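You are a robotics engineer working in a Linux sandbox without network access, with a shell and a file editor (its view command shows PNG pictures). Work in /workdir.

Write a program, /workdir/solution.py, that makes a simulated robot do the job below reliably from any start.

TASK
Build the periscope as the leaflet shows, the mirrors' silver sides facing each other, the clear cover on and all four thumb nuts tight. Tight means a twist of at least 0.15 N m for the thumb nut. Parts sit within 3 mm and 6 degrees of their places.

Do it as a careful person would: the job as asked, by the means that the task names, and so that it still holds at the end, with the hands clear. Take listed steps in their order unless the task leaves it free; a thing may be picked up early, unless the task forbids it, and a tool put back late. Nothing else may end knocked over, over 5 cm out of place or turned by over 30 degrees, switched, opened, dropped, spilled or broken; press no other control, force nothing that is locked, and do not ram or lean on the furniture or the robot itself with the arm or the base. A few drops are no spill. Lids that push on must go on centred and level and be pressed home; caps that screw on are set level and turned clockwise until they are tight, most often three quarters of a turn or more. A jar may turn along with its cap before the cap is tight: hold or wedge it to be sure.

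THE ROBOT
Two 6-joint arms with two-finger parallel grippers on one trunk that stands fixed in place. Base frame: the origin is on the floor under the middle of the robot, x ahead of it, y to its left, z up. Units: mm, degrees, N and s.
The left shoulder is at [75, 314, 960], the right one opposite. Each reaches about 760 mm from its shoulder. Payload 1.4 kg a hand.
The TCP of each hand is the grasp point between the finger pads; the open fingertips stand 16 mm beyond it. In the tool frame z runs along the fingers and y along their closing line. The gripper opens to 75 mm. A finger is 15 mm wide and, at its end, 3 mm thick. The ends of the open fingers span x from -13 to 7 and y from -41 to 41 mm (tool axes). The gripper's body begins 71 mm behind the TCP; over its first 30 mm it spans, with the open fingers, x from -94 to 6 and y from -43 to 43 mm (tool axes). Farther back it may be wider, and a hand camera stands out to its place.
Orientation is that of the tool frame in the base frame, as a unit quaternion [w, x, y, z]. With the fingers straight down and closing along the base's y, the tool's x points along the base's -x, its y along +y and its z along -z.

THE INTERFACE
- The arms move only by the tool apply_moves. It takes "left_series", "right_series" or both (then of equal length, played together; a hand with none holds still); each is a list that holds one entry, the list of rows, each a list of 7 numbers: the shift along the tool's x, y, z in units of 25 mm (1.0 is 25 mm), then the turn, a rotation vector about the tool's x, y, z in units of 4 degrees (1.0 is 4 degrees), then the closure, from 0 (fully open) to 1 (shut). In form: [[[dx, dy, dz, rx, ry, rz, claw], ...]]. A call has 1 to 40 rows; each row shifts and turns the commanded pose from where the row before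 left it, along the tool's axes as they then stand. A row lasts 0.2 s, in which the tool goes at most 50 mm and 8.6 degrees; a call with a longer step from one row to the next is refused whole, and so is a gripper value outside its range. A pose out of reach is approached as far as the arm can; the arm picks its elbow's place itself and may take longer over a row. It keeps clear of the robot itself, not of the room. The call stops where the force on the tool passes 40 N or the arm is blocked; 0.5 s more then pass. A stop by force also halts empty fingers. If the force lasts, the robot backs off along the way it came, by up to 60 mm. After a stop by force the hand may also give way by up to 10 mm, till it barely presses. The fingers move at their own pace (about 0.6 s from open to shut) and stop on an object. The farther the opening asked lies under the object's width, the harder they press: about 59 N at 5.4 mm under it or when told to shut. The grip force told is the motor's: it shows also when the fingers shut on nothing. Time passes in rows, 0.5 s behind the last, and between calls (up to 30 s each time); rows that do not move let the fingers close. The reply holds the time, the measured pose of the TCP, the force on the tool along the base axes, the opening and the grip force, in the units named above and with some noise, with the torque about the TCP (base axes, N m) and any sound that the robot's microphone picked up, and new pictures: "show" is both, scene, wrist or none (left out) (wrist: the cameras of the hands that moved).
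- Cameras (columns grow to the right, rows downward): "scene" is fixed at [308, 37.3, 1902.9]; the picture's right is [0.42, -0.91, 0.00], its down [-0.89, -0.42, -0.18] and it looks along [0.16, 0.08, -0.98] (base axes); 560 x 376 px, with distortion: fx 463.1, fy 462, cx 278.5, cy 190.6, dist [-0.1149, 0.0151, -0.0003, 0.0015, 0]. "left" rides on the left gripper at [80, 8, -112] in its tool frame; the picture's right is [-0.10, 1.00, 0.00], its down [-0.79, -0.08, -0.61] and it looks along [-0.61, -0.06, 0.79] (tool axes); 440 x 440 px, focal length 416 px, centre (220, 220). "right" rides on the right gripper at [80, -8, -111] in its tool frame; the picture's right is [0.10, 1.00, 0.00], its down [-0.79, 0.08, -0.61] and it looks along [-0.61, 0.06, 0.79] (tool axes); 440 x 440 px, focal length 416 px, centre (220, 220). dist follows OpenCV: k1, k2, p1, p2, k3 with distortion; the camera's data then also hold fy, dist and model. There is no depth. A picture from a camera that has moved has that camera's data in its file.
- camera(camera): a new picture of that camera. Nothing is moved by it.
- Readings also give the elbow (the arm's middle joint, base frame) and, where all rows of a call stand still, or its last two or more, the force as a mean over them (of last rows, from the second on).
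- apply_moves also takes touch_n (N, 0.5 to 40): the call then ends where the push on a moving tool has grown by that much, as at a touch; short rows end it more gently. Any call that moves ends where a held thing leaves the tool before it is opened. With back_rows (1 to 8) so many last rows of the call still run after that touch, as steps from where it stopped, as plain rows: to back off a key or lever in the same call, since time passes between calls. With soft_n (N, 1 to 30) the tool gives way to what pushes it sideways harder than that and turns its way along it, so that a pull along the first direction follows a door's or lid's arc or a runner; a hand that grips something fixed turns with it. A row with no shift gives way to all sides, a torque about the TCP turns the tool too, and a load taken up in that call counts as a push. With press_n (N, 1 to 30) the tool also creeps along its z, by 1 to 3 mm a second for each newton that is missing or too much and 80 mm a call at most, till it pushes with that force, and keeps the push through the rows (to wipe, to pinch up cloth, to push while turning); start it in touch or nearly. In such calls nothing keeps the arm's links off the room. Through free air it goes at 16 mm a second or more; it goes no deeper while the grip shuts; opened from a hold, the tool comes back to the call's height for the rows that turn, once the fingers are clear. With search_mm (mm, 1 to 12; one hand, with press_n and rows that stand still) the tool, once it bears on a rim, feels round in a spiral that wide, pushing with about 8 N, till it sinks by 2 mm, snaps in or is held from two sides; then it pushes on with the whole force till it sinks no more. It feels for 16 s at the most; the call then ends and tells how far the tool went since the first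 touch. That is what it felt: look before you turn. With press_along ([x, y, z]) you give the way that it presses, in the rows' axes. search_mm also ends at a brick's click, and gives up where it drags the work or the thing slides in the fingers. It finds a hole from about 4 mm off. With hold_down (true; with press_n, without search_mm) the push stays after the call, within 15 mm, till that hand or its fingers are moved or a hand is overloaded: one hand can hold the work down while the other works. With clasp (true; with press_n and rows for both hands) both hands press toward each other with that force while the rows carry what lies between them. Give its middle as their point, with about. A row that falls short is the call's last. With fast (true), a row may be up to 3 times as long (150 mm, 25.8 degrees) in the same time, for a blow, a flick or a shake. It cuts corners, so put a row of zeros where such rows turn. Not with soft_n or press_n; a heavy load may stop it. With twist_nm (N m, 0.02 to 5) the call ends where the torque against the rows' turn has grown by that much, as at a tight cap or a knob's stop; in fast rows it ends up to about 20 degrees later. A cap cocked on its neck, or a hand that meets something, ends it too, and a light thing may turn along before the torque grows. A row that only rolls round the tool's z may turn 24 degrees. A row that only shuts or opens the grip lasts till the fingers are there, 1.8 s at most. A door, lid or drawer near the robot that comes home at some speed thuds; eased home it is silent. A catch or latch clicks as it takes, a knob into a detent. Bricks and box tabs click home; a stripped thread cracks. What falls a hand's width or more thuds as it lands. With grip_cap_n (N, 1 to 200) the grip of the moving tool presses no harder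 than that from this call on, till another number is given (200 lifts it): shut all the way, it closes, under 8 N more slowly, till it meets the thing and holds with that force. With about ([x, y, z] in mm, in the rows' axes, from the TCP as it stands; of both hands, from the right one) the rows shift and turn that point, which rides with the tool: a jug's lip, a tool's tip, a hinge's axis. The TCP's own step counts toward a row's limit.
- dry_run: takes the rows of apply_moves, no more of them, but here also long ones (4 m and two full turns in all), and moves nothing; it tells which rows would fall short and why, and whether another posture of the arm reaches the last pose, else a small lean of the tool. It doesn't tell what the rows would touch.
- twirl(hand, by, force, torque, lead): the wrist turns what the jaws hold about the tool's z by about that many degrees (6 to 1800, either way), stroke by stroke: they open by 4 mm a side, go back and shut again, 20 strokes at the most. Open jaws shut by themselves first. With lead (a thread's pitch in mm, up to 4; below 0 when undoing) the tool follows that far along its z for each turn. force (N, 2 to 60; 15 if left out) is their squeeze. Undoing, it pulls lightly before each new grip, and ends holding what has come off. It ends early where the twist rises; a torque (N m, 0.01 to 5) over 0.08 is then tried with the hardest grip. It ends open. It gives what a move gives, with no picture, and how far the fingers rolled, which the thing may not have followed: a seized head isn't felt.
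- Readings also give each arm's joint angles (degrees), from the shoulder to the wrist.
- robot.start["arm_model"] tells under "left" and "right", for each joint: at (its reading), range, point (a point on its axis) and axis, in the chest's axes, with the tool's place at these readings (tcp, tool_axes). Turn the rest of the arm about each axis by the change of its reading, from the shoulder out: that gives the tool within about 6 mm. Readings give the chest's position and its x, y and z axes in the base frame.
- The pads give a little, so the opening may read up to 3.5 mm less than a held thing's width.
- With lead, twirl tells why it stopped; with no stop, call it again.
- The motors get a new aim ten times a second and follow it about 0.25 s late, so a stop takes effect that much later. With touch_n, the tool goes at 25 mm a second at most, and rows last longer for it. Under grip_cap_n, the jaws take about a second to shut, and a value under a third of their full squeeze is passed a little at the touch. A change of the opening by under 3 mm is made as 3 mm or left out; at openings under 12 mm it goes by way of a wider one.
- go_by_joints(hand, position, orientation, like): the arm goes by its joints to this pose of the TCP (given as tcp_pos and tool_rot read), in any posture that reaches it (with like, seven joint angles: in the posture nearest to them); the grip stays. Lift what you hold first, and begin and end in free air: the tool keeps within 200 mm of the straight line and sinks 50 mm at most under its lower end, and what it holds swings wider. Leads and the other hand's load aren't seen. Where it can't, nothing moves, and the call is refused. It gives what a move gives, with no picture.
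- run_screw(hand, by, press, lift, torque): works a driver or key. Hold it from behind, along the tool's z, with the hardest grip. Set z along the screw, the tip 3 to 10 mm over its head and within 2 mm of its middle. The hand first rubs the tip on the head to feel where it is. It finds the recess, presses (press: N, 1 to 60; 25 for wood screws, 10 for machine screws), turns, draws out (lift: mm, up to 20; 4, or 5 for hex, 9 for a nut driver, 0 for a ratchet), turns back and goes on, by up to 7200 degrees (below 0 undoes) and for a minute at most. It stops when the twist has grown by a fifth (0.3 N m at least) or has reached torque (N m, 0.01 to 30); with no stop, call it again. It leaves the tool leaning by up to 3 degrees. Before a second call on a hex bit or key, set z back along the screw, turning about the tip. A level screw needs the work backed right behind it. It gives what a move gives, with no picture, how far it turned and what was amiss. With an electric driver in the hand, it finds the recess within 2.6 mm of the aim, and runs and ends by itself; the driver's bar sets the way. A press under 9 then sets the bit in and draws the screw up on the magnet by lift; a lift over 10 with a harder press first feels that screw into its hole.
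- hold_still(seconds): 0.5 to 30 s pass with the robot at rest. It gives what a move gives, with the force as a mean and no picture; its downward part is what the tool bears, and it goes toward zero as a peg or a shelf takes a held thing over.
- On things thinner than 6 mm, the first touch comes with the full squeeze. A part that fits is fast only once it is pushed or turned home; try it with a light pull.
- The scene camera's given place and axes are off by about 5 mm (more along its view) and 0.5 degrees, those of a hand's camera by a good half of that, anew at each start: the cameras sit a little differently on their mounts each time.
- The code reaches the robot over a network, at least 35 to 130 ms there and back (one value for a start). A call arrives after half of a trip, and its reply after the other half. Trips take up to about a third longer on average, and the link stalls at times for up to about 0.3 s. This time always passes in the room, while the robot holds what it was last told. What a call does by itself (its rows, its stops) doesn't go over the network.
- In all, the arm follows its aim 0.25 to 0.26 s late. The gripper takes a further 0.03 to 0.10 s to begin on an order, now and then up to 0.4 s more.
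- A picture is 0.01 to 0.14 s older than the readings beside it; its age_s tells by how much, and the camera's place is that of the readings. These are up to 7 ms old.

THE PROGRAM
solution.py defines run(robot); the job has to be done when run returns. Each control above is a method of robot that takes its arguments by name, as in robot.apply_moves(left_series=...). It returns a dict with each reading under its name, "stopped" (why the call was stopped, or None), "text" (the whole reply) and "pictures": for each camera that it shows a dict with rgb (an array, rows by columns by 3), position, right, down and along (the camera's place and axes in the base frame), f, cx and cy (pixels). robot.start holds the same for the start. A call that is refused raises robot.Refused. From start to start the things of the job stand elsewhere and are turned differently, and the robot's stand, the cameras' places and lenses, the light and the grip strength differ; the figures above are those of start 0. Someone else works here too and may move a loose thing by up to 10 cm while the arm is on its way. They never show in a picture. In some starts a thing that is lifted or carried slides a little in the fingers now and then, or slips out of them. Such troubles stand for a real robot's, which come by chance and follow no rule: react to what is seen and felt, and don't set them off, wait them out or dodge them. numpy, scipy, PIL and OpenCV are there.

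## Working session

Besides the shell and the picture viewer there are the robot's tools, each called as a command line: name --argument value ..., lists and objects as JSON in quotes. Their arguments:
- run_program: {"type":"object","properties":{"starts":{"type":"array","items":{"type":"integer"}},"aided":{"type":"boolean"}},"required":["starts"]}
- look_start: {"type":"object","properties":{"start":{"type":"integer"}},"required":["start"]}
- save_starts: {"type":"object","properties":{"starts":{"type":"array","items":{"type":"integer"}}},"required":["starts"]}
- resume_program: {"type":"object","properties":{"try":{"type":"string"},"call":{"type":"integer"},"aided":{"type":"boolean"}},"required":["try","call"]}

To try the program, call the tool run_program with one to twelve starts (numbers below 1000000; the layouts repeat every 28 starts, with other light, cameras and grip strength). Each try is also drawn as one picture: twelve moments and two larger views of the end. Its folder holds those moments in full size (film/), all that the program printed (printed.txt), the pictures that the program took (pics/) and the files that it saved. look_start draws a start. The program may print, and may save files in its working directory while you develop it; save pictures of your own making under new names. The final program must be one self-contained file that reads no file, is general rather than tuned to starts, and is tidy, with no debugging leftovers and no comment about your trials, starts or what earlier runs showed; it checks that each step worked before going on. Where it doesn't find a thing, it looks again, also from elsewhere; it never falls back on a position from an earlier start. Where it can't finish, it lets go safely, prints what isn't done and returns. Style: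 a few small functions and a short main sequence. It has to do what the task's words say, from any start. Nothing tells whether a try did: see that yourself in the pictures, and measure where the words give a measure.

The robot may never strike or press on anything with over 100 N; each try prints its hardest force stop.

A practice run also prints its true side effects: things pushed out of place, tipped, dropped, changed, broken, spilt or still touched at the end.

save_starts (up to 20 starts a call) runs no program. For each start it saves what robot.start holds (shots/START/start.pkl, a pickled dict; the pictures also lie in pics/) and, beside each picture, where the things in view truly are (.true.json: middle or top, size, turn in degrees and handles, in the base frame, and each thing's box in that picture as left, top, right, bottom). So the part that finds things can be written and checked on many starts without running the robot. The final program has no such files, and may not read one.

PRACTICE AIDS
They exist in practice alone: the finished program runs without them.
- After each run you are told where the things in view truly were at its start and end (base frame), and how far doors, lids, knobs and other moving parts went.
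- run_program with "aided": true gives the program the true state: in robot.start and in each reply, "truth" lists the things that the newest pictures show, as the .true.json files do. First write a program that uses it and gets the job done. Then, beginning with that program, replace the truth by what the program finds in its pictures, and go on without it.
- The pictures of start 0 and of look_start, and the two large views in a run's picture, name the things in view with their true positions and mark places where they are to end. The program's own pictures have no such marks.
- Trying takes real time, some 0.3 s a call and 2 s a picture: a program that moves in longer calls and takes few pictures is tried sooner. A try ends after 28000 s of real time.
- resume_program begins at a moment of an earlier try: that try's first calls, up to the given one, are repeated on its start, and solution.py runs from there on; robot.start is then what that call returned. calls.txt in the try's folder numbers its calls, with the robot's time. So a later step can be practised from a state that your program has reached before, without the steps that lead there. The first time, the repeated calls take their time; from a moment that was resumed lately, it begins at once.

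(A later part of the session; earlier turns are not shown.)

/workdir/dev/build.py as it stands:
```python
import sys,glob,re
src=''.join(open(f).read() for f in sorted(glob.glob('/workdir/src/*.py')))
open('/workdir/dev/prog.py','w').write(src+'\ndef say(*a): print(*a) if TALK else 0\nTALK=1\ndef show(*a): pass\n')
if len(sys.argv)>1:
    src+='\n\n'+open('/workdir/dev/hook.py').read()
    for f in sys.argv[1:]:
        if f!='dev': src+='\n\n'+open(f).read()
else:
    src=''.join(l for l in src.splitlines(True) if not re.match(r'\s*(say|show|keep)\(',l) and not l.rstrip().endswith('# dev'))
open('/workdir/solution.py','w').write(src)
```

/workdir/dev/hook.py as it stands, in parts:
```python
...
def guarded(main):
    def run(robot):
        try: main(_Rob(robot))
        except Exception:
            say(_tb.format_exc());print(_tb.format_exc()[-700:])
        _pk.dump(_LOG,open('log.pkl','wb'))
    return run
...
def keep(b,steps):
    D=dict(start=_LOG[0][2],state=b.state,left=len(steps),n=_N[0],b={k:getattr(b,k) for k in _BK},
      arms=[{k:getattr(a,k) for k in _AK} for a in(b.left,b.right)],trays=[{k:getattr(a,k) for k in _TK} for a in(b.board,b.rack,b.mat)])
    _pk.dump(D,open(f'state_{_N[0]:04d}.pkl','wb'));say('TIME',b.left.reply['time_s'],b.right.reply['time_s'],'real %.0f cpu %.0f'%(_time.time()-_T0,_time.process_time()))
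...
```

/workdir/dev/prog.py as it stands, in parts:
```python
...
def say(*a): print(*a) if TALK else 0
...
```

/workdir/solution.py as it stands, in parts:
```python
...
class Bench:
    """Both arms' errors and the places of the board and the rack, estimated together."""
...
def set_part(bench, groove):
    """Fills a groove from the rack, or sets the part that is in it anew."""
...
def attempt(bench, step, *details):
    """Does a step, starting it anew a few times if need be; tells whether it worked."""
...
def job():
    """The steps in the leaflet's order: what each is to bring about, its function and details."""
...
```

run_program --starts '[200,203,206,209,212,215,218,221,224,227]'

```text
start 200: the program ran to its end; ended at 2200 s after 1362 calls; force stops 0; side effects: none; picture: runs/033_start200/film.png
truly, at the start (base frame, mm): grooved periscope board middle [504.0, -125.0, 782.0], turned 89.0 degrees; long wall middle [503.0, 188.0, 776.0], turned -90.0 degrees; long wall middle [451.0, 188.0, 776.0], turned -90.0 degrees; end wall middle [399.0, 240.0, 776.0], turned -90.0 degrees; end wall middle [399.0, 136.0, 776.0], turned -90.0 degrees; window pane middle [347.0, 240.0, 776.0], turned -90.0 degrees; window pane middle [347.0, 136.0, 776.0], turned -90.0 degrees; red-backed mirror middle [295.0, 240.0, 776.0], turned -90.0 degrees; red-backed mirror middle [295.0, 136.0, 776.0], turned -90.0 degrees; periscope cover middle [321.0, -280.0, 767.0], turned 73.0 degrees; thumb nut middle [352.0, -491.0, 761.0], turned 42.0 degrees; thumb nut middle [402.0, -491.0, 761.0], turned 38.0 degrees; thumb nut middle [455.0, -471.0, 761.0], turned 88.0 degrees; thumb nut middle [496.0, -462.0, 761.0], turned -90.0 degrees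; cover board middle [400.0, -392.0, 746.0], turned -90.0 degrees; wall rack middle [399.0, 188.0, 748.0], turned -90.0 degrees
truly, at the end (base frame, mm): grooved periscope board middle [346.0, -65.0, 782.0], turned 149.0 degrees; long wall middle [332.0, -11.0, 777.0], turned 149.0 degrees; long wall middle [359.0, -119.0, 777.0], turned 149.0 degrees; end wall middle [435.0, -120.0, 777.0], turned 59.0 degrees; end wall middle [257.0, -11.0, 777.0], turned 59.0 degrees; window pane middle [426.0, -68.0, 777.0], turned 148.0 degrees; window pane middle [265.0, -62.0, 777.0], turned 149.0 degrees; red-backed mirror middle [402.0, -100.0, 777.0], turned 14.0 degrees; red-backed mirror middle [289.0, -31.0, 777.0], turned -166.0 degrees; periscope cover middle [346.0, -65.0, 822.0], turned -32.0 degrees; thumb nut middle [270.0, 38.0, 821.0], turned 99.0 degrees; thumb nut middle [219.0, -45.0, 821.0], turned -1.0 degrees; thumb nut middle [422.0, -169.0, 821.0], turned 134.0 degrees; thumb nut middle [473.0, -85.0, 821.0], turned -27.0 degrees; cover board middle [400.0, -392.0, 746.0], turned -90.0 degrees; wall rack middle [399.0, 188.0, 748.0], turned -90.0 degrees
nut 2: 0.28 N m at the wrist
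nut 3: 0.30 N m at the wrist
nut 4: 0.29 N m at the wrist
nut 3: 0.35 N m at the wrist
nut 4: 0.30 N m at the wrist
nut 1: 0.31 N m at the wrist
nut 2: 0.29 N m at the wrist
nut 1: 0.27 N m at the wrist
The periscope is built.

start 203: the program ran to its end; ended at 658 s after 481 calls; force stops 0; side effects: none; picture: runs/033_start203/film.png
truly, at the start (base frame, mm): grooved periscope board middle [503.0, 10.0, 782.0], turned 96.0 degrees; long wall middle [553.0, 288.0, 776.0], turned -90.0 degrees; long wall middle [501.0, 288.0, 776.0], turned -90.0 degrees; end wall middle [449.0, 236.0, 776.0], turned -90.0 degrees; window pane middle [397.0, 236.0, 776.0], turned -90.0 degrees; red-backed mirror middle [345.0, 340.0, 776.0], turned -90.0 degrees; red-backed mirror middle [345.0, 236.0, 776.0], turned -90.0 degrees; periscope cover middle [421.0, -241.0, 768.0], turned 6.0 degrees; thumb nut middle [428.0, -395.0, 749.0], turned -129.0 degrees; thumb nut middle [418.0, -346.0, 761.0], turned -143.0 degrees; thumb nut middle [360.0, -357.0, 761.0], turned -173.0 degrees; thumb nut middle [323.0, -414.0, 753.0], turned 8.0 degrees; cover board middle [425.0, -277.0, 746.0], turned -84.0 degrees; wall rack middle [449.0, 288.0, 748.0], turned -90.0 degrees
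truly, at the end (base frame, mm): grooved periscope board middle [430.0, 31.0, 782.0], turned 56.0 degrees; long wall middle [484.0, 43.0, 777.0], turned 56.0 degrees; long wall middle [375.0, 20.0, 777.0], turned -124.0 degrees; end wall middle [371.0, -55.0, 777.0], turned 146.0 degrees; end wall middle [488.0, 117.0, 777.0], turned 146.0 degrees; window pane middle [422.0, -49.0, 782.0], turned -124.0 degrees; window pane middle [397.0, 236.0, 776.0], turned -90.0 degrees; red-backed mirror middle [345.0, 236.0, 776.0], turned -90.0 degrees; periscope cover middle [421.0, -241.0, 768.0], turned 6.0 degrees; thumb nut middle [428.0, -395.0, 749.0], turned -129.0 degrees; thumb nut middle [418.0, -346.0, 761.0], turned -143.0 degrees; thumb nut middle [360.0, -357.0, 761.0], turned -173.0 degrees; thumb nut middle [323.0, -414.0, 753.0], turned 8.0 degrees; cover board middle [425.0, -277.0, 746.0], turned -84.0 degrees; wall rack middle [449.0, 288.0, 748.0], turned -90.0 degrees
set_part: the pane does not stand well
set_part: the pane does not stand well
set_part: the pane does not stand well
set_part: the pane does not stand well
set_part: the pane does not stand well
Not done: the pane in groove 5; the pane in groove 6; the mirror in groove 7; the mirror in groove 8; the rack in its place; the cover; thumb nut 1; thumb nut 2; thumb nut 3; thumb nut 4; tightening the thumb nuts.

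start 206: the program ran to its end; ended at 2305 s after 1504 calls; force stops 0; side effects: none; picture: runs/033_start206/film.png
truly, at the start (base frame, mm): grooved periscope board middle [582.0, -55.0, 782.0], turned 4.0 degrees; long wall middle [651.0, 290.0, 776.0], turned -90.0 degrees; long wall middle [599.0, 290.0, 776.0], turned -90.0 degrees; end wall middle [547.0, 341.0, 776.0], turned -90.0 degrees; end wall middle [548.0, 237.0, 776.0], turned -90.0 degrees; window pane middle [495.0, 341.0, 776.0], turned -90.0 degrees; window pane middle [496.0, 237.0, 776.0], turned -90.0 degrees; red-backed mirror middle [443.0, 341.0, 776.0], turned -90.0 degrees; red-backed mirror middle [444.0, 237.0, 776.0], turned -90.0 degrees; periscope cover middle [513.0, -233.0, 768.0], turned -5.0 degrees; thumb nut middle [458.0, -384.0, 761.0], turned -60.0 degrees; thumb nut middle [520.0, -394.0, 761.0], turned 163.0 degrees; thumb nut middle [566.0, -350.0, 761.0], turned -9.0 degrees; thumb nut middle [402.0, -340.0, 752.0], turned -61.0 degrees; wall rack middle [547.0, 289.0, 748.0], turned -90.0 degrees; cover board middle [551.0, -302.0, 746.0], turned -93.0 degrees
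truly, at the end (base frame, mm): grooved periscope board middle [420.0, 28.0, 782.0], turned 82.0 degrees; long wall middle [465.0, 62.0, 777.0], turned -98.0 degrees; long wall middle [376.0, -5.0, 777.0], turned -98.0 degrees; end wall middle [435.0, 131.0, 777.0], turned 172.0 degrees; end wall middle [405.0, -75.0, 777.0], turned 172.0 degrees; window pane middle [392.0, 104.0, 777.0], turned -98.0 degrees; window pane middle [449.0, -47.0, 777.0], turned -99.0 degrees; red-backed mirror middle [430.0, 93.0, 777.0], turned -53.0 degrees; red-backed mirror middle [411.0, -37.0, 777.0], turned 126.0 degrees; periscope cover middle [421.0, 29.0, 822.0], turned 82.0 degrees; thumb nut middle [452.0, -97.0, 821.0], turned -59.0 degrees; thumb nut middle [389.0, 153.0, 821.0], turned -1.0 degrees; thumb nut middle [486.0, 139.0, 821.0], turned -150.0 degrees; thumb nut middle [355.0, -83.0, 821.0], turned 119.0 degrees; wall rack middle [528.0, 298.0, 748.0], turned -92.0 degrees; cover board middle [551.0, -302.0, 746.0], turned -93.0 degrees
nut 4: 0.27 N m at the wrist
nut 2: 0.28 N m at the wrist
nut 1: 0.27 N m at the wrist
nut 1: 0.31 N m at the wrist
nut 2: 0.28 N m at the wrist
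nut 3: 0.28 N m at the wrist
nut 4: 0.29 N m at the wrist
nut 3: 0.30 N m at the wrist
The periscope is built.

start 209: the program ran to its end; ended at 2230 s after 1469 calls; force stops 0; side effects: none; picture: runs/033_start209/film.png
truly, at the start (base frame, mm): grooved periscope board middle [522.0, 39.0, 782.0], turned 104.0 degrees; long wall middle [603.0, 338.0, 776.0], turned -90.0 degrees; long wall middle [551.0, 338.0, 776.0], turned -90.0 degrees; end wall middle [499.0, 390.0, 776.0], turned -90.0 degrees; end wall middle [499.0, 286.0, 776.0], turned -90.0 degrees; window pane middle [447.0, 390.0, 776.0], turned -90.0 degrees; window pane middle [447.0, 286.0, 776.0], turned -90.0 degrees; red-backed mirror middle [395.0, 390.0, 776.0], turned -90.0 degrees; red-backed mirror middle [395.0, 286.0, 776.0], turned -90.0 degrees; periscope cover middle [496.0, -206.0, 768.0], turned 2.0 degrees; thumb nut middle [443.0, -408.0, 749.0], turned -179.0 degrees; thumb nut middle [536.0, -308.0, 761.0], turned -86.0 degrees; thumb nut middle [552.0, -359.0, 749.0], turned -11.0 degrees; thumb nut middle [601.0, -335.0, 761.0], turned 125.0 degrees; wall rack middle [499.0, 338.0, 748.0], turned -90.0 degrees; cover board middle [497.0, -242.0, 746.0], turned -88.0 degrees
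truly, at the end (base frame, mm): grooved periscope board middle [403.0, 54.0, 782.0], turned 56.0 degrees; long wall middle [348.0, 43.0, 777.0], turned 57.0 degrees; long wall middle [458.0, 65.0, 777.0], turned 56.0 degrees; end wall middle [346.0, -33.0, 777.0], turned 146.0 degrees; end wall middle [461.0, 140.0, 777.0], turned 146.0 degrees; window pane middle [397.0, -26.0, 777.0], turned -124.0 degrees; window pane middle [410.0, 134.0, 777.0], turned 56.0 degrees; red-backed mirror middle [367.0, -1.0, 777.0], turned 101.0 degrees; red-backed mirror middle [440.0, 109.0, 777.0], turned -79.0 degrees; periscope cover middle [403.0, 54.0, 822.0], turned 56.0 degrees; thumb nut middle [428.0, 180.0, 821.0], turned -61.0 degrees; thumb nut middle [297.0, -18.0, 821.0], turned -11.0 degrees; thumb nut middle [378.0, -72.0, 821.0], turned 30.0 degrees; thumb nut middle [510.0, 126.0, 820.0], turned 28.0 degrees; wall rack middle [483.0, 338.0, 748.0], turned -95.0 degrees; cover board middle [497.0, -242.0, 746.0], turned -88.0 degrees
nut 4: 0.29 N m at the wrist
nut 1: 0.27 N m at the wrist
nut 3: 0.29 N m at the wrist
nut 4: 0.35 N m at the wrist
nut 2: 0.29 N m at the wrist
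nut 1: 0.28 N m at the wrist
nut 2: 0.30 N m at the wrist
nut 3: 0.30 N m at the wrist
The periscope is built.

start 212: the program ran to its end; ended at 2303 s after 1539 calls; force stops 0; side effects: none; picture: runs/033_start212/film.png
truly, at the start (base frame, mm): grooved periscope board middle [578.0, 37.0, 782.0], turned -167.0 degrees; long wall middle [653.0, 288.0, 776.0], turned -90.0 degrees; long wall middle [601.0, 288.0, 776.0], turned -90.0 degrees; end wall middle [549.0, 340.0, 776.0], turned -90.0 degrees; end wall middle [549.0, 236.0, 776.0], turned -90.0 degrees; window pane middle [497.0, 340.0, 776.0], turned -90.0 degrees; window pane middle [497.0, 236.0, 776.0], turned -90.0 degrees; red-backed mirror middle [445.0, 340.0, 776.0], turned -90.0 degrees; red-backed mirror middle [445.0, 236.0, 776.0], turned -90.0 degrees; periscope cover middle [488.0, -276.0, 768.0], turned -175.0 degrees; thumb nut middle [568.0, -378.0, 761.0], turned 98.0 degrees; thumb nut middle [516.0, -392.0, 761.0], turned 93.0 degrees; thumb nut middle [396.0, -428.0, 753.0], turned 96.0 degrees; thumb nut middle [637.0, -359.0, 761.0], turned 144.0 degrees; cover board middle [546.0, -300.0, 746.0], turned -84.0 degrees; wall rack middle [549.0, 288.0, 748.0], turned -90.0 degrees
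truly, at the end (base frame, mm): grooved periscope board middle [426.0, 9.0, 782.0], turned -96.0 degrees; long wall middle [469.0, 44.0, 777.0], turned 84.0 degrees; long wall middle [382.0, -26.0, 777.0], turned -96.0 degrees; end wall middle [437.0, 113.0, 777.0], turned 174.0 degrees; end wall middle [414.0, -94.0, 777.0], turned 174.0 degrees; window pane middle [395.0, 84.0, 777.0], turned -96.0 degrees; window pane middle [457.0, -65.0, 777.0], turned -96.0 degrees; red-backed mirror middle [433.0, 75.0, 777.0], turned -51.0 degrees; red-backed mirror middle [418.0, -56.0, 777.0], turned 129.0 degrees; periscope cover middle [426.0, 10.0, 822.0], turned -96.0 degrees; thumb nut middle [390.0, 133.0, 821.0], turned 112.0 degrees; thumb nut middle [461.0, -115.0, 821.0], turned 47.0 degrees; thumb nut middle [364.0, -104.0, 821.0], turned -81.0 degrees; thumb nut middle [487.0, 122.0, 821.0], turned 121.0 degrees; wall rack middle [539.0, 283.0, 748.0], turned -87.0 degrees; cover board middle [546.0, -300.0, 746.0], turned -84.0 degrees
nut 4: 0.28 N m at the wrist
nut 1: 0.26 N m at the wrist
nut 2: 0.27 N m at the wrist
nut 1: 0.28 N m at the wrist
nut 2: 0.30 N m at the wrist
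nut 3: 0.30 N m at the wrist
nut 4: 0.30 N m at the wrist
nut 3: 0.30 N m at the wrist
The periscope is built.

start 215: the program ran to its end; ended at 2425 s after 1556 calls; force stops 0; side effects: none; picture: runs/033_start215/film.png
truly, at the start (base frame, mm): grooved periscope board middle [580.0, 3.0, 782.0], turned 44.0 degrees; long wall middle [653.0, 288.0, 776.0], turned -90.0 degrees; long wall middle [601.0, 288.0, 776.0], turned -90.0 degrees; end wall middle [549.0, 340.0, 776.0], turned -90.0 degrees; end wall middle [549.0, 236.0, 776.0], turned -90.0 degrees; window pane middle [497.0, 340.0, 776.0], turned -90.0 degrees; window pane middle [497.0, 236.0, 776.0], turned -90.0 degrees; red-backed mirror middle [445.0, 340.0, 776.0], turned -90.0 degrees; red-backed mirror middle [445.0, 236.0, 776.0], turned -90.0 degrees; periscope cover middle [550.0, -256.0, 768.0], turned 0.0 degrees; thumb nut middle [635.0, -354.0, 761.0], turned 1.0 degrees; thumb nut middle [509.0, -368.0, 761.0], turned 127.0 degrees; thumb nut middle [562.0, -422.0, 753.0], turned 3.0 degrees; thumb nut middle [635.0, -415.0, 753.0], turned 179.0 degrees; wall rack middle [549.0, 288.0, 748.0], turned -90.0 degrees; cover board middle [550.0, -292.0, 746.0], turned -90.0 degrees
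truly, at the end (base frame, mm): grooved periscope board middle [423.0, 3.0, 782.0], turned 81.0 degrees; long wall middle [468.0, 36.0, 777.0], turned 81.0 degrees; long wall middle [378.0, -29.0, 777.0], turned -99.0 degrees; end wall middle [440.0, 106.0, 777.0], turned 171.0 degrees; end wall middle [406.0, -99.0, 777.0], turned 171.0 degrees; window pane middle [396.0, 80.0, 777.0], turned -100.0 degrees; window pane middle [450.0, -72.0, 777.0], turned -99.0 degrees; red-backed mirror middle [434.0, 68.0, 777.0], turned -54.0 degrees; red-backed mirror middle [412.0, -62.0, 777.0], turned 126.0 degrees; periscope cover middle [424.0, 4.0, 822.0], turned 81.0 degrees; thumb nut middle [452.0, -122.0, 821.0], turned -150.0 degrees; thumb nut middle [490.0, 113.0, 821.0], turned 91.0 degrees; thumb nut middle [394.0, 129.0, 821.0], turned -138.0 degrees; wall rack middle [538.0, 293.0, 748.0], turned -88.0 degrees; cover board middle [550.0, -292.0, 746.0], turned -90.0 degrees
nut 4: 0.28 N m at the wrist
nut 1: 0.26 N m at the wrist
nut 2: 0.28 N m at the wrist
nut 1: 0.28 N m at the wrist
nut 2: 0.30 N m at the wrist
nut 3: 0.29 N m at the wrist
nut 4: 0.29 N m at the wrist
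nut 3: 0.33 N m at the wrist
The periscope is built.

start 218: the program ran to its end; ended at 2364 s after 1500 calls; force stops 0; side effects: none; picture: runs/033_start218/film.png
truly, at the start (base frame, mm): grooved periscope board middle [597.0, 35.0, 782.0], turned 28.0 degrees; long wall middle [653.0, 288.0, 776.0], turned -90.0 degrees; long wall middle [601.0, 288.0, 776.0], turned -90.0 degrees; end wall middle [549.0, 340.0, 776.0], turned -90.0 degrees; window pane middle [497.0, 340.0, 776.0], turned -90.0 degrees; window pane middle [497.0, 236.0, 776.0], turned -90.0 degrees; red-backed mirror middle [445.0, 340.0, 776.0], turned -90.0 degrees; red-backed mirror middle [445.0, 236.0, 776.0], turned -90.0 degrees; periscope cover middle [559.0, -223.0, 768.0], turned 16.0 degrees; thumb nut middle [526.0, -350.0, 761.0], turned 133.0 degrees; thumb nut middle [408.0, -428.0, 753.0], turned 117.0 degrees; thumb nut middle [598.0, -363.0, 761.0], turned -52.0 degrees; thumb nut middle [682.0, -379.0, 761.0], turned -57.0 degrees; wall rack middle [549.0, 288.0, 748.0], turned -90.0 degrees; cover board middle [550.0, -292.0, 746.0], turned -90.0 degrees
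truly, at the end (base frame, mm): grooved periscope board middle [427.0, 25.0, 782.0], turned 81.0 degrees; long wall middle [472.0, 58.0, 777.0], turned 81.0 degrees; long wall middle [382.0, -8.0, 777.0], turned -99.0 degrees; end wall middle [444.0, 128.0, 777.0], turned 171.0 degrees; end wall middle [410.0, -78.0, 777.0], turned 171.0 degrees; window pane middle [400.0, 101.0, 777.0], turned -99.0 degrees; window pane middle [454.0, -51.0, 777.0], turned -99.0 degrees; red-backed mirror middle [438.0, 90.0, 777.0], turned -54.0 degrees; red-backed mirror middle [416.0, -40.0, 777.0], turned 126.0 degrees; periscope cover middle [427.0, 25.0, 822.0], turned 81.0 degrees; thumb nut middle [457.0, -101.0, 821.0], turned 94.0 degrees; thumb nut middle [398.0, 150.0, 821.0], turned 68.0 degrees; thumb nut middle [494.0, 134.0, 821.0], turned 169.0 degrees; wall rack middle [533.0, 298.0, 748.0], turned -87.0 degrees; cover board middle [550.0, -292.0, 746.0], turned -90.0 degrees
nut 4: 0.28 N m at the wrist
nut 1: 0.26 N m at the wrist
nut 3: 0.29 N m at the wrist
nut 4: 0.30 N m at the wrist
nut 3: 0.34 N m at the wrist
nut 2: 0.29 N m at the wrist
nut 1: 0.27 N m at the wrist
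nut 2: 0.30 N m at the wrist
The periscope is built.

start 221: the program ran to its end; ended at 2256 s after 1477 calls; force stops 0; side effects: none; picture: runs/033_start221/film.png
truly, at the start (base frame, mm): grooved periscope board middle [492.0, 59.0, 782.0], turned -63.0 degrees; long wall middle [603.0, 338.0, 776.0], turned -90.0 degrees; long wall middle [551.0, 338.0, 776.0], turned -90.0 degrees; end wall middle [499.0, 390.0, 776.0], turned -90.0 degrees; end wall middle [499.0, 286.0, 776.0], turned -90.0 degrees; window pane middle [447.0, 390.0, 776.0], turned -90.0 degrees; window pane middle [447.0, 286.0, 776.0], turned -90.0 degrees; red-backed mirror middle [395.0, 390.0, 776.0], turned -90.0 degrees; red-backed mirror middle [395.0, 286.0, 776.0], turned -90.0 degrees; periscope cover middle [500.0, -206.0, 768.0], turned 0.0 degrees; thumb nut middle [582.0, -324.0, 761.0], turned 105.0 degrees; thumb nut middle [517.0, -343.0, 761.0], turned 162.0 degrees; thumb nut middle [469.0, -359.0, 752.0], turned -84.0 degrees; thumb nut middle [655.0, -319.0, 753.0], turned -127.0 degrees; cover board middle [500.0, -242.0, 746.0], turned -90.0 degrees; wall rack middle [499.0, 338.0, 748.0], turned -90.0 degrees
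truly, at the end (base frame, mm): grooved periscope board middle [406.0, 15.0, 782.0], turned -78.0 degrees; long wall middle [377.0, -33.0, 777.0], turned -78.0 degrees; long wall middle [436.0, 62.0, 777.0], turned 102.0 degrees; end wall middle [429.0, -87.0, 777.0], turned -168.0 degrees; end wall middle [384.0, 116.0, 777.0], turned -168.0 degrees; window pane middle [460.0, -45.0, 777.0], turned 102.0 degrees; window pane middle [353.0, 75.0, 777.0], turned 102.0 degrees; red-backed mirror middle [421.0, -50.0, 777.0], turned 147.0 degrees; red-backed mirror middle [392.0, 79.0, 777.0], turned -33.0 degrees; periscope cover middle [406.0, 15.0, 822.0], turned 102.0 degrees; thumb nut middle [333.0, 120.0, 821.0], turned -128.0 degrees; thumb nut middle [384.0, -112.0, 821.0], turned -86.0 degrees; thumb nut middle [429.0, 141.0, 821.0], turned 47.0 degrees; thumb nut middle [480.0, -91.0, 821.0], turned 34.0 degrees; wall rack middle [468.0, 340.0, 748.0], turned -95.0 degrees; cover board middle [500.0, -242.0, 746.0], turned -90.0 degrees
nut 3: 0.30 N m at the wrist
nut 2: 0.31 N m at the wrist
nut 4: 0.29 N m at the wrist
nut 3: 0.30 N m at the wrist
nut 4: 0.29 N m at the wrist
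nut 1: 0.29 N m at the wrist
nut 2: 0.27 N m at the wrist
nut 1: 0.29 N m at the wrist
The periscope is built.

start 224: the program ran to its end; ended at 2587 s after 1607 calls; force stops 0; side effects: none; picture: runs/033_start224/film.png
truly, at the start (base frame, mm): grooved periscope board middle [558.0, 156.0, 782.0], turned -163.0 degrees; long wall middle [653.0, 388.0, 776.0], turned -90.0 degrees; long wall middle [601.0, 388.0, 776.0], turned -90.0 degrees; end wall middle [549.0, 440.0, 776.0], turned -90.0 degrees; end wall middle [549.0, 336.0, 776.0], turned -90.0 degrees; window pane middle [497.0, 440.0, 776.0], turned -90.0 degrees; window pane middle [497.0, 336.0, 776.0], turned -90.0 degrees; red-backed mirror middle [445.0, 440.0, 776.0], turned -90.0 degrees; red-backed mirror middle [445.0, 336.0, 776.0], turned -90.0 degrees; periscope cover middle [550.0, -156.0, 768.0], turned 0.0 degrees; thumb nut middle [575.0, -285.0, 761.0], turned -111.0 degrees; thumb nut middle [742.0, -276.0, 749.0], turned -9.0 degrees; thumb nut middle [496.0, -309.0, 751.0], turned 102.0 degrees; thumb nut middle [646.0, -262.0, 761.0], turned -90.0 degrees; wall rack middle [549.0, 388.0, 748.0], turned -90.0 degrees; cover board middle [550.0, -192.0, 746.0], turned -90.0 degrees
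truly, at the end (base frame, mm): grooved periscope board middle [431.0, 67.0, 782.0], turned -102.0 degrees; long wall middle [478.0, 97.0, 777.0], turned -102.0 degrees; end wall middle [454.0, 169.0, 777.0], turned 168.0 degrees; end wall middle [409.0, -35.0, 777.0], turned 168.0 degrees; window pane middle [409.0, 144.0, 777.0], turned -102.0 degrees; window pane middle [454.0, -10.0, 777.0], turned -102.0 degrees; red-backed mirror middle [446.0, 131.0, 777.0], turned -57.0 degrees; red-backed mirror middle [417.0, 2.0, 777.0], turned 123.0 degrees; periscope cover middle [431.0, 67.0, 822.0], turned 77.0 degrees; thumb nut middle [454.0, -60.0, 821.0], turned -101.0 degrees; thumb nut middle [505.0, 173.0, 821.0], turned -19.0 degrees; thumb nut middle [409.0, 194.0, 821.0], turned 96.0 degrees; wall rack middle [533.0, 392.0, 748.0], turned -93.0 degrees
nut 2: 0.28 N m at the wrist
nut 3: 0.27 N m at the wrist
nut 1: 0.30 N m at the wrist
nut 1: 0.34 N m at the wrist
nut 4: 0.29 N m at the wrist
nut 4: 0.31 N m at the wrist
nut 3: 0.31 N m at the wrist
nut 2: 0.29 N m at the wrist
The periscope is built.

start 227: the program ran to its end; ended at 2093 s after 1369 calls; force stops 0; side effects: none; picture: runs/033_start227/film.png
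truly, at the start (base frame, mm): grooved periscope board middle [503.0, -124.0, 782.0], turned 89.0 degrees; long wall middle [503.0, 188.0, 776.0], turned -90.0 degrees; long wall middle [451.0, 188.0, 776.0], turned -90.0 degrees; end wall middle [399.0, 240.0, 776.0], turned -90.0 degrees; end wall middle [399.0, 136.0, 776.0], turned -90.0 degrees; window pane middle [347.0, 240.0, 776.0], turned -90.0 degrees; window pane middle [347.0, 136.0, 776.0], turned -90.0 degrees; red-backed mirror middle [295.0, 240.0, 776.0], turned -90.0 degrees; red-backed mirror middle [295.0, 136.0, 776.0], turned -90.0 degrees; periscope cover middle [400.0, -356.0, 768.0], turned 0.0 degrees; thumb nut middle [321.0, -475.0, 761.0], turned -157.0 degrees; thumb nut middle [376.0, -521.0, 753.0], turned 6.0 degrees; thumb nut middle [432.0, -462.0, 761.0], turned -90.0 degrees; thumb nut middle [496.0, -462.0, 761.0], turned -90.0 degrees; cover board middle [400.0, -392.0, 746.0], turned -90.0 degrees; wall rack middle [399.0, 188.0, 748.0], turned -90.0 degrees
truly, at the end (base frame, mm): grooved periscope board middle [344.0, -83.0, 782.0], turned -26.0 degrees; long wall middle [363.0, -135.0, 777.0], turned 155.0 degrees; long wall middle [325.0, -30.0, 777.0], turned 155.0 degrees; end wall middle [250.0, -38.0, 777.0], turned 64.0 degrees; end wall middle [438.0, -127.0, 777.0], turned -115.0 degrees; window pane middle [264.0, -88.0, 777.0], turned 154.0 degrees; window pane middle [424.0, -78.0, 777.0], turned 154.0 degrees; red-backed mirror middle [284.0, -54.0, 777.0], turned -160.0 degrees; red-backed mirror middle [403.0, -111.0, 777.0], turned 20.0 degrees; periscope cover middle [344.0, -82.0, 822.0], turned -26.0 degrees; thumb nut middle [215.0, -75.0,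 821.0], turned -44.0 degrees; thumb nut middle [472.0, -90.0, 821.0], turned 87.0 degrees; thumb nut middle [258.0, 13.0, 821.0], turned 73.0 degrees; thumb nut middle [430.0, -178.0, 821.0], turned 176.0 degrees; cover board middle [400.0, -392.0, 746.0], turned -90.0 degrees; wall rack middle [399.0, 188.0, 748.0], turned -90.0 degrees
nut 3: 0.29 N m at the wrist
nut 2: 0.28 N m at the wrist
nut 1: 0.28 N m at the wrist
nut 2: 0.31 N m at the wrist
nut 1: 0.32 N m at the wrist
nut 4: 0.31 N m at the wrist
nut 3: 0.29 N m at the wrist
nut 4: 0.30 N m at the wrist
The periscope is built.
```

```bash
cd /workdir; ls runs/033_start215 runs/033_start215/film; ls runs/033_start215/pics | tail -6; python - <<'EOF'
from PIL import Image
for s in (215,203):
    print(Image.open(f'/workdir/runs/033_start{s}/film.png').size)
EOF
```

```text
runs/033_start215:
calls.txt
film
film.png
pics
printed.txt
solution.py

runs/033_start215/film:
00_0s.png
01_57s.png
02_112s.png
03_235s.png
04_373s.png
05_583s.png
06_802s.png
07_986s.png
08_1216s.png
09_1659s.png
10_2045s.png
11_2425s.png
969_right.json
969_right.png
972_right.json
972_right.png
996_right.json
996_right.png
(1280, 1000)
(1280, 1000)
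```

View /workdir/runs/033_start215/film.png

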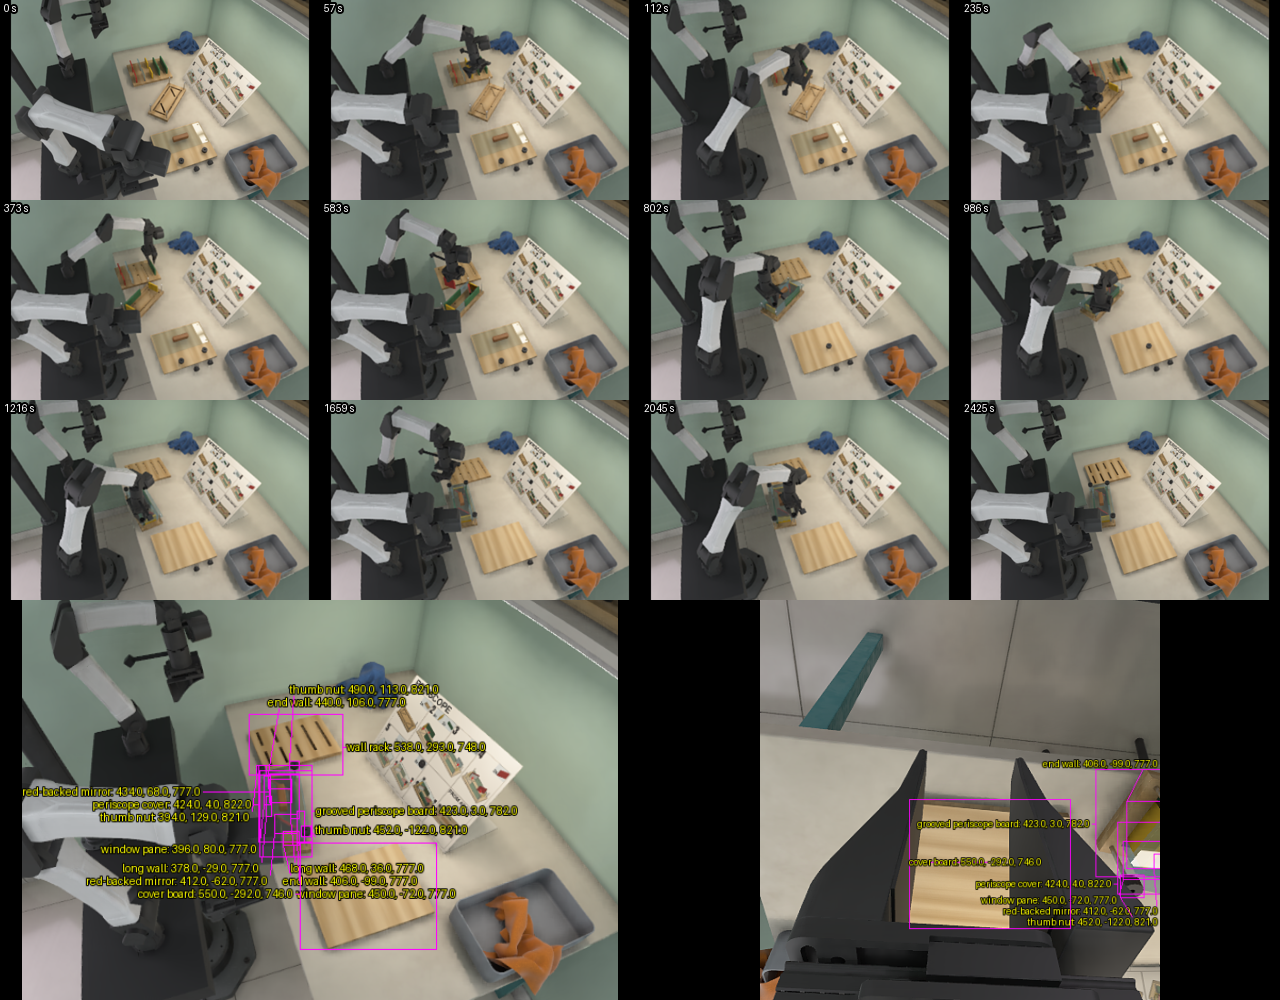

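```bash
cd /workdir; cat > dev/m.py <<'EOF'
import sys,glob,os,cv2,numpy as np
def pics(run): return sorted(glob.glob(f'/workdir/runs/{run}/pics/*_[lr]*.png'),key=lambda f:int(os.path.basename(f).split('_')[0]))
def tile(f,s):
    im=cv2.resize(cv2.imread(f)[::-1,::-1].copy(),None,fx=s,fy=s,interpolation=cv2.INTER_AREA if s<1 else cv2.INTER_CUBIC);cv2.putText(im,f.split('start')[1].split('/')[0]+' '+os.path.basename(f)[:-4],(4,14),0,.45,(0,255,255),1);return im
def sheet(fs,cols,s):
    T=[tile(f,s) for f in fs];T+=[T[0]*0]*(-len(T)%cols);cv2.imwrite('/workdir/v/a.png',np.vstack([np.hstack(T[i:i+cols]) for i in range(0,len(T),cols)]))
EOF
cd dev; python - <<'EOF'
from m import *
for s in (215,218,224): print([os.path.basename(f)[:-4] for f in pics(f'033_start{s}')[-24:]])
print([os.path.basename(f)[:-4] for f in pics('033_start203')[-45:]])
sheet([f for s in (215,218,224) for f in pics(f'033_start{s}')[-12::2]],6,.55)
EOF
```

```text
['1305_right', '1319_right', '1336_left', '1339_left', '1359_left', '1374_left', '1407_left', '1410_left', '1427_left', '1445_left', '1458_left', '1461_left', '1481_left', '1484_left', '1505_right', '1508_right', '1527_right', '1540_right', '1553_right', '1566_right', '1586_right', '1590_right', '1609_right', '1612_right']
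['1275_left', '1278_left', '1299_left', '1327_left', '1342_right', '1345_right', '1360_right', '1374_right', '1387_right', '1400_right', '1420_right', '1423_right', '1434_right', '1437_right', '1456_left', '1459_left', '1478_left', '1502_left', '1505_left', '1530_left', '1533_left', '1549_left', '1552_left', '1555_left']
['1419_left', '1439_left', '1442_left', '1445_left', '1463_left', '1477_left', '1491_left', '1509_left', '1519_left', '1522_left', '1540_right', '1543_right', '1560_right', '1573_right', '1586_right', '1602_right', '1605_right', '1619_right', '1622_right', '1645_left', '1648_left', '1664_left', '1667_left', '1670_left']
['240_left', '254_left', '257_left', '260_left', '274_left', '277_left', '281_left', '293_left', '296_left', '300_left', '312_left', '316_left', '319_left', '326_left', '329_left', '343_left', '346_left', '349_left', '365_left', '368_left', '372_left', '379_left', '382_left', '396_left', '399_left', '402_left', '414_left', '418_left', '421_left', '428_left', '431_left', '445_left', '448_left', '451_left', '464_left', '468_left', '471_left', '478_left', '481_left', '495_left', '498_left', '501_left', '517_left', '521_left', '524_left']
```

View /workdir/v/a.png

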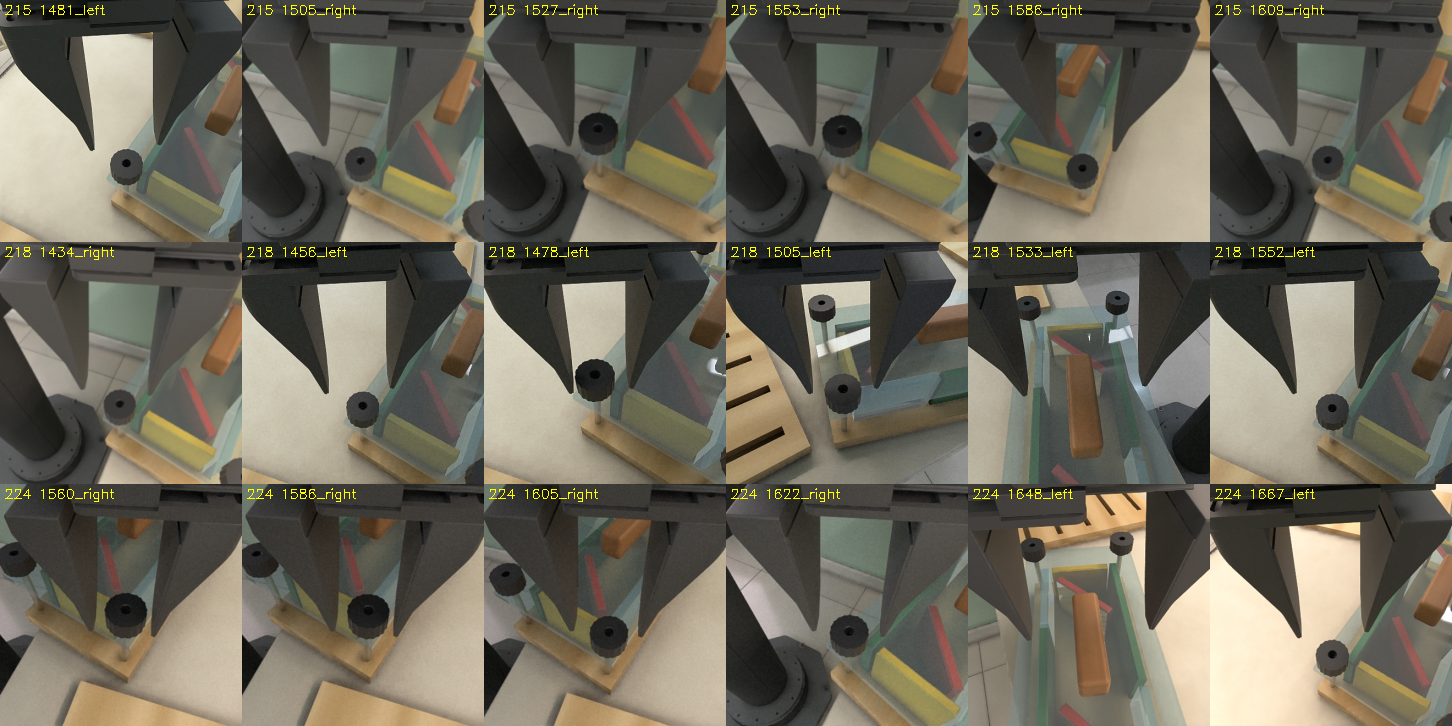

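```bash
cd /workdir/dev; python - <<'EOF'
from m import *
P={os.path.basename(f).split('_')[0]:f for f in pics('033_start203')}
sheet([P[k] for k in ('293','296','300','312','316','319','329','349','365','368','372','402','414','464','517','524')],4,.8)
EOF
sed -n 262,300p ../runs/033_start203/calls.txt | tr '\n' ';' | cut -c1-1200; cat ../runs/033_start203/pics/300_left.json | tr -d ' \n' | cut -c1-400
```

```text
262 376.8 s camera;263 377.9 s apply_moves;264 378.6 s apply_moves;265 380.4 s apply_moves;266 382.0 s apply_moves;267 384.7 s apply_moves;268 385.5 s apply_moves;269 386.7 s apply_moves;270 388.2 s apply_moves;271 389.6 s apply_moves;272 393.6 s apply_moves;273 394.6 s hold_still;274 394.7 s camera;275 397.8 s apply_moves;276 398.8 s hold_still;277 398.9 s camera;278 402.8 s apply_moves;279 403.9 s hold_still;280 403.9 s camera;281 406.4 s apply_moves;282 408.0 s apply_moves;283 409.0 s apply_moves;284 410.0 s apply_moves;285 414.9 s apply_moves;286 416.0 s hold_still;287 416.1 s camera;288 417.3 s apply_moves;289 418.4 s hold_still;290 418.5 s camera;291 419.9 s apply_moves;292 420.9 s apply_moves;293 421.7 s apply_moves;294 422.7 s apply_moves;295 423.4 s apply_moves;296 424.2 s apply_moves;297 425.0 s apply_moves;298 426.3 s apply_moves;299 427.3 s apply_moves;300 429.0 s apply_moves;
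{"position":[370.5,-106.1,953.9],"right":[-0.7712,0.6354,-0.0391],"down":[0.5267,0.6713,0.5215],"along":[0.3576,0.3816,-0.8523],"f":415.7,"cx":220.0,"cy":220.0,"age_s":0.044}
```

View /workdir/v/a.png

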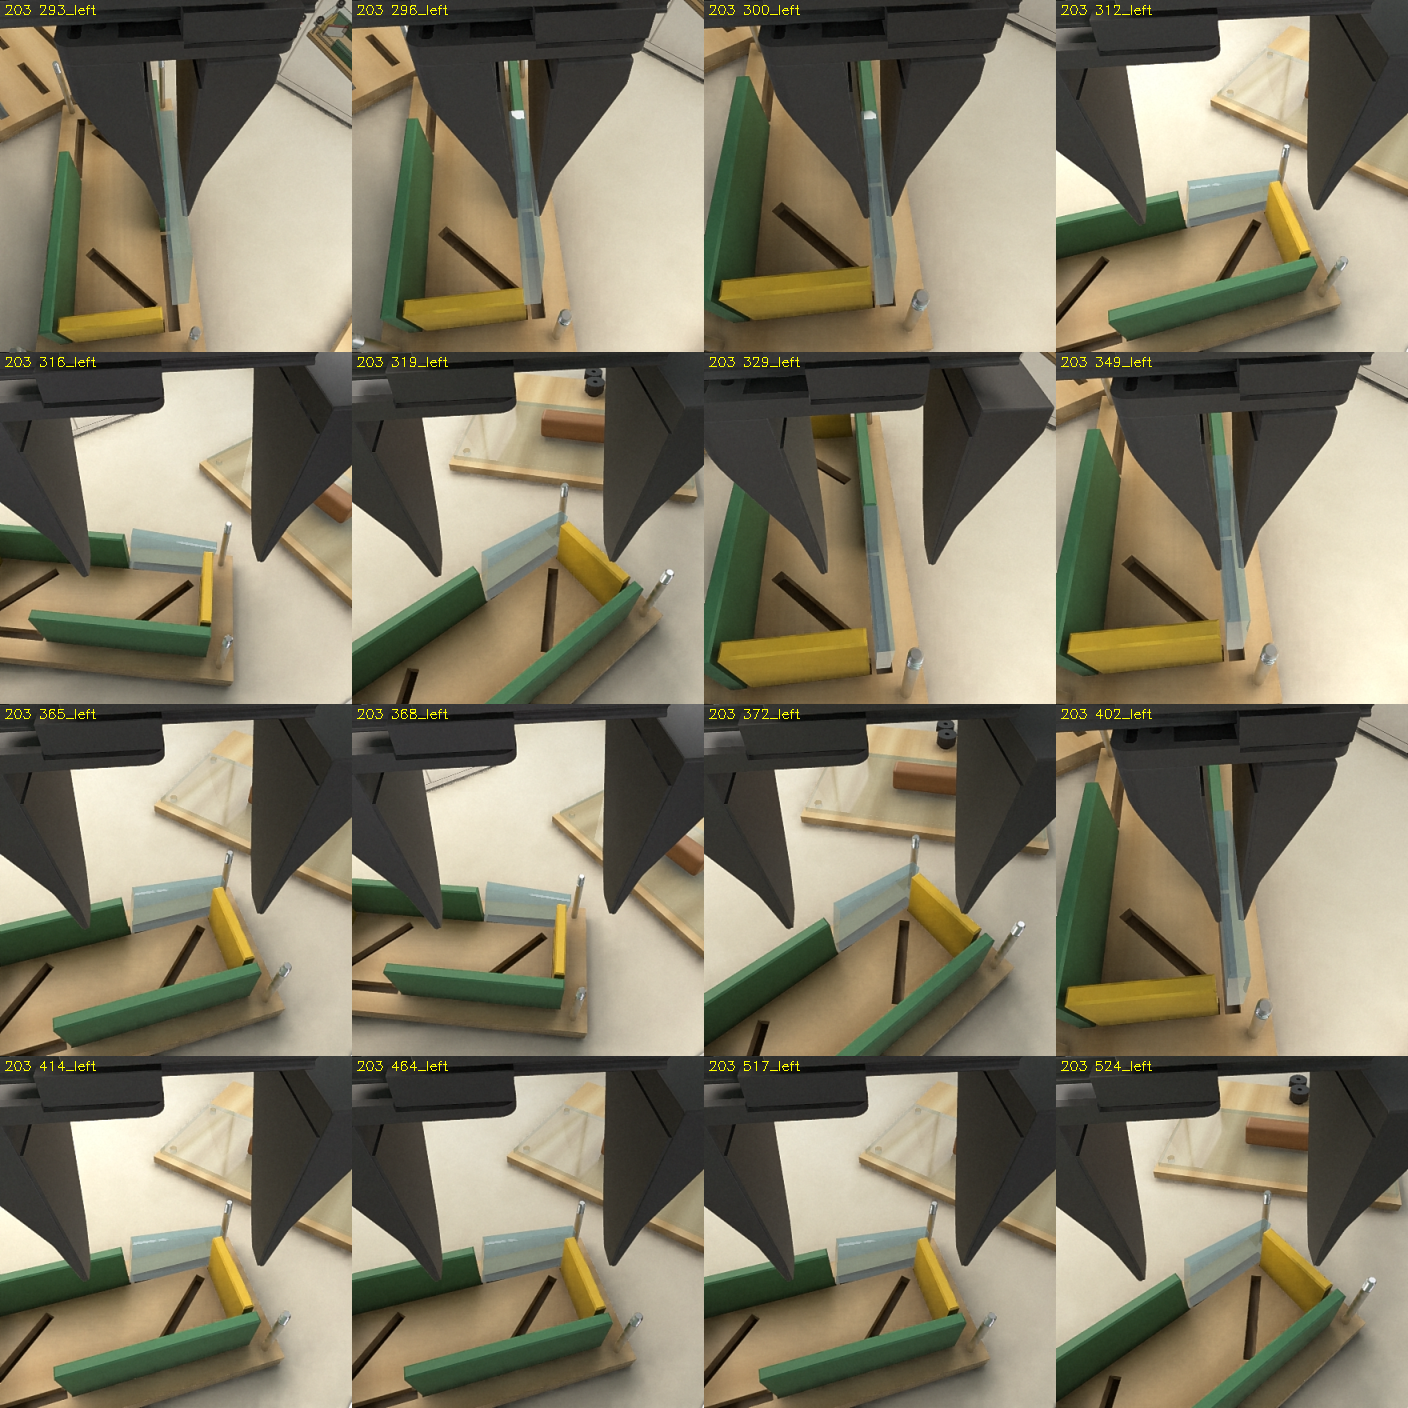

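```bash
cd /workdir; cp solution.py /tmp/final_033.py; cat > dev/e8.py <<'EOF'
def main(robot):
    bench, steps = Bench(robot), job()
    for _ in range(5):
        attempt(bench, *steps[0][1:])
        say('DONE', steps.pop(0)[0]); keep(bench, steps)
    try: set_part(bench,4)
    except Failed as e: print(e)
    keep(bench, steps)
run=guarded(main)
EOF
python dev/build.py dev/e8.py
```

```text
(no output)
```

run_program --starts '[203]' --aided true

```text
start 203: the program ran to its end; ended at 405 s after 283 calls; force stops 0; side effects: none; picture: runs/034_start203/film.png
truly, at the start (base frame, mm): grooved periscope board middle [503.0, 10.0, 782.0], turned 96.0 degrees; long wall middle [553.0, 288.0, 776.0], turned -90.0 degrees; long wall middle [501.0, 288.0, 776.0], turned -90.0 degrees; end wall middle [449.0, 236.0, 776.0], turned -90.0 degrees; window pane middle [397.0, 236.0, 776.0], turned -90.0 degrees; red-backed mirror middle [345.0, 340.0, 776.0], turned -90.0 degrees; red-backed mirror middle [345.0, 236.0, 776.0], turned -90.0 degrees; periscope cover middle [421.0, -241.0, 768.0], turned 6.0 degrees; thumb nut middle [428.0, -395.0, 749.0], turned -129.0 degrees; thumb nut middle [418.0, -346.0, 761.0], turned -143.0 degrees; thumb nut middle [360.0, -357.0, 761.0], turned -173.0 degrees; thumb nut middle [323.0, -414.0, 753.0], turned 8.0 degrees; cover board middle [425.0, -277.0, 746.0], turned -84.0 degrees; wall rack middle [449.0, 288.0, 748.0], turned -90.0 degrees
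truly, at the end (base frame, mm): grooved periscope board middle [431.0, 34.0, 782.0], turned 55.0 degrees; long wall middle [486.0, 44.0, 777.0], turned 54.0 degrees; long wall middle [376.0, 24.0, 777.0], turned -125.0 degrees; end wall middle [370.0, -50.0, 777.0], turned 145.0 degrees; end wall middle [491.0, 119.0, 777.0], turned 144.0 degrees; window pane middle [421.0, -46.0, 782.0], turned -125.0 degrees; red-backed mirror middle [345.0, 236.0, 776.0], turned -90.0 degrees; periscope cover middle [421.0, -241.0, 768.0], turned 6.0 degrees; thumb nut middle [428.0, -395.0, 749.0], turned -129.0 degrees; thumb nut middle [418.0, -346.0, 761.0], turned -143.0 degrees; thumb nut middle [360.0, -357.0, 761.0], turned -173.0 degrees; thumb nut middle [323.0, -414.0, 753.0], turned 8.0 degrees; wall rack middle [449.0, 288.0, 748.0], turned -90.0 degrees; cover board middle [425.0, -277.0, 746.0], turned -84.0 degrees; periscope leaflet middle [779.0, 66.0, 873.0], turned -86.0 degrees
the pane does not stand well
```

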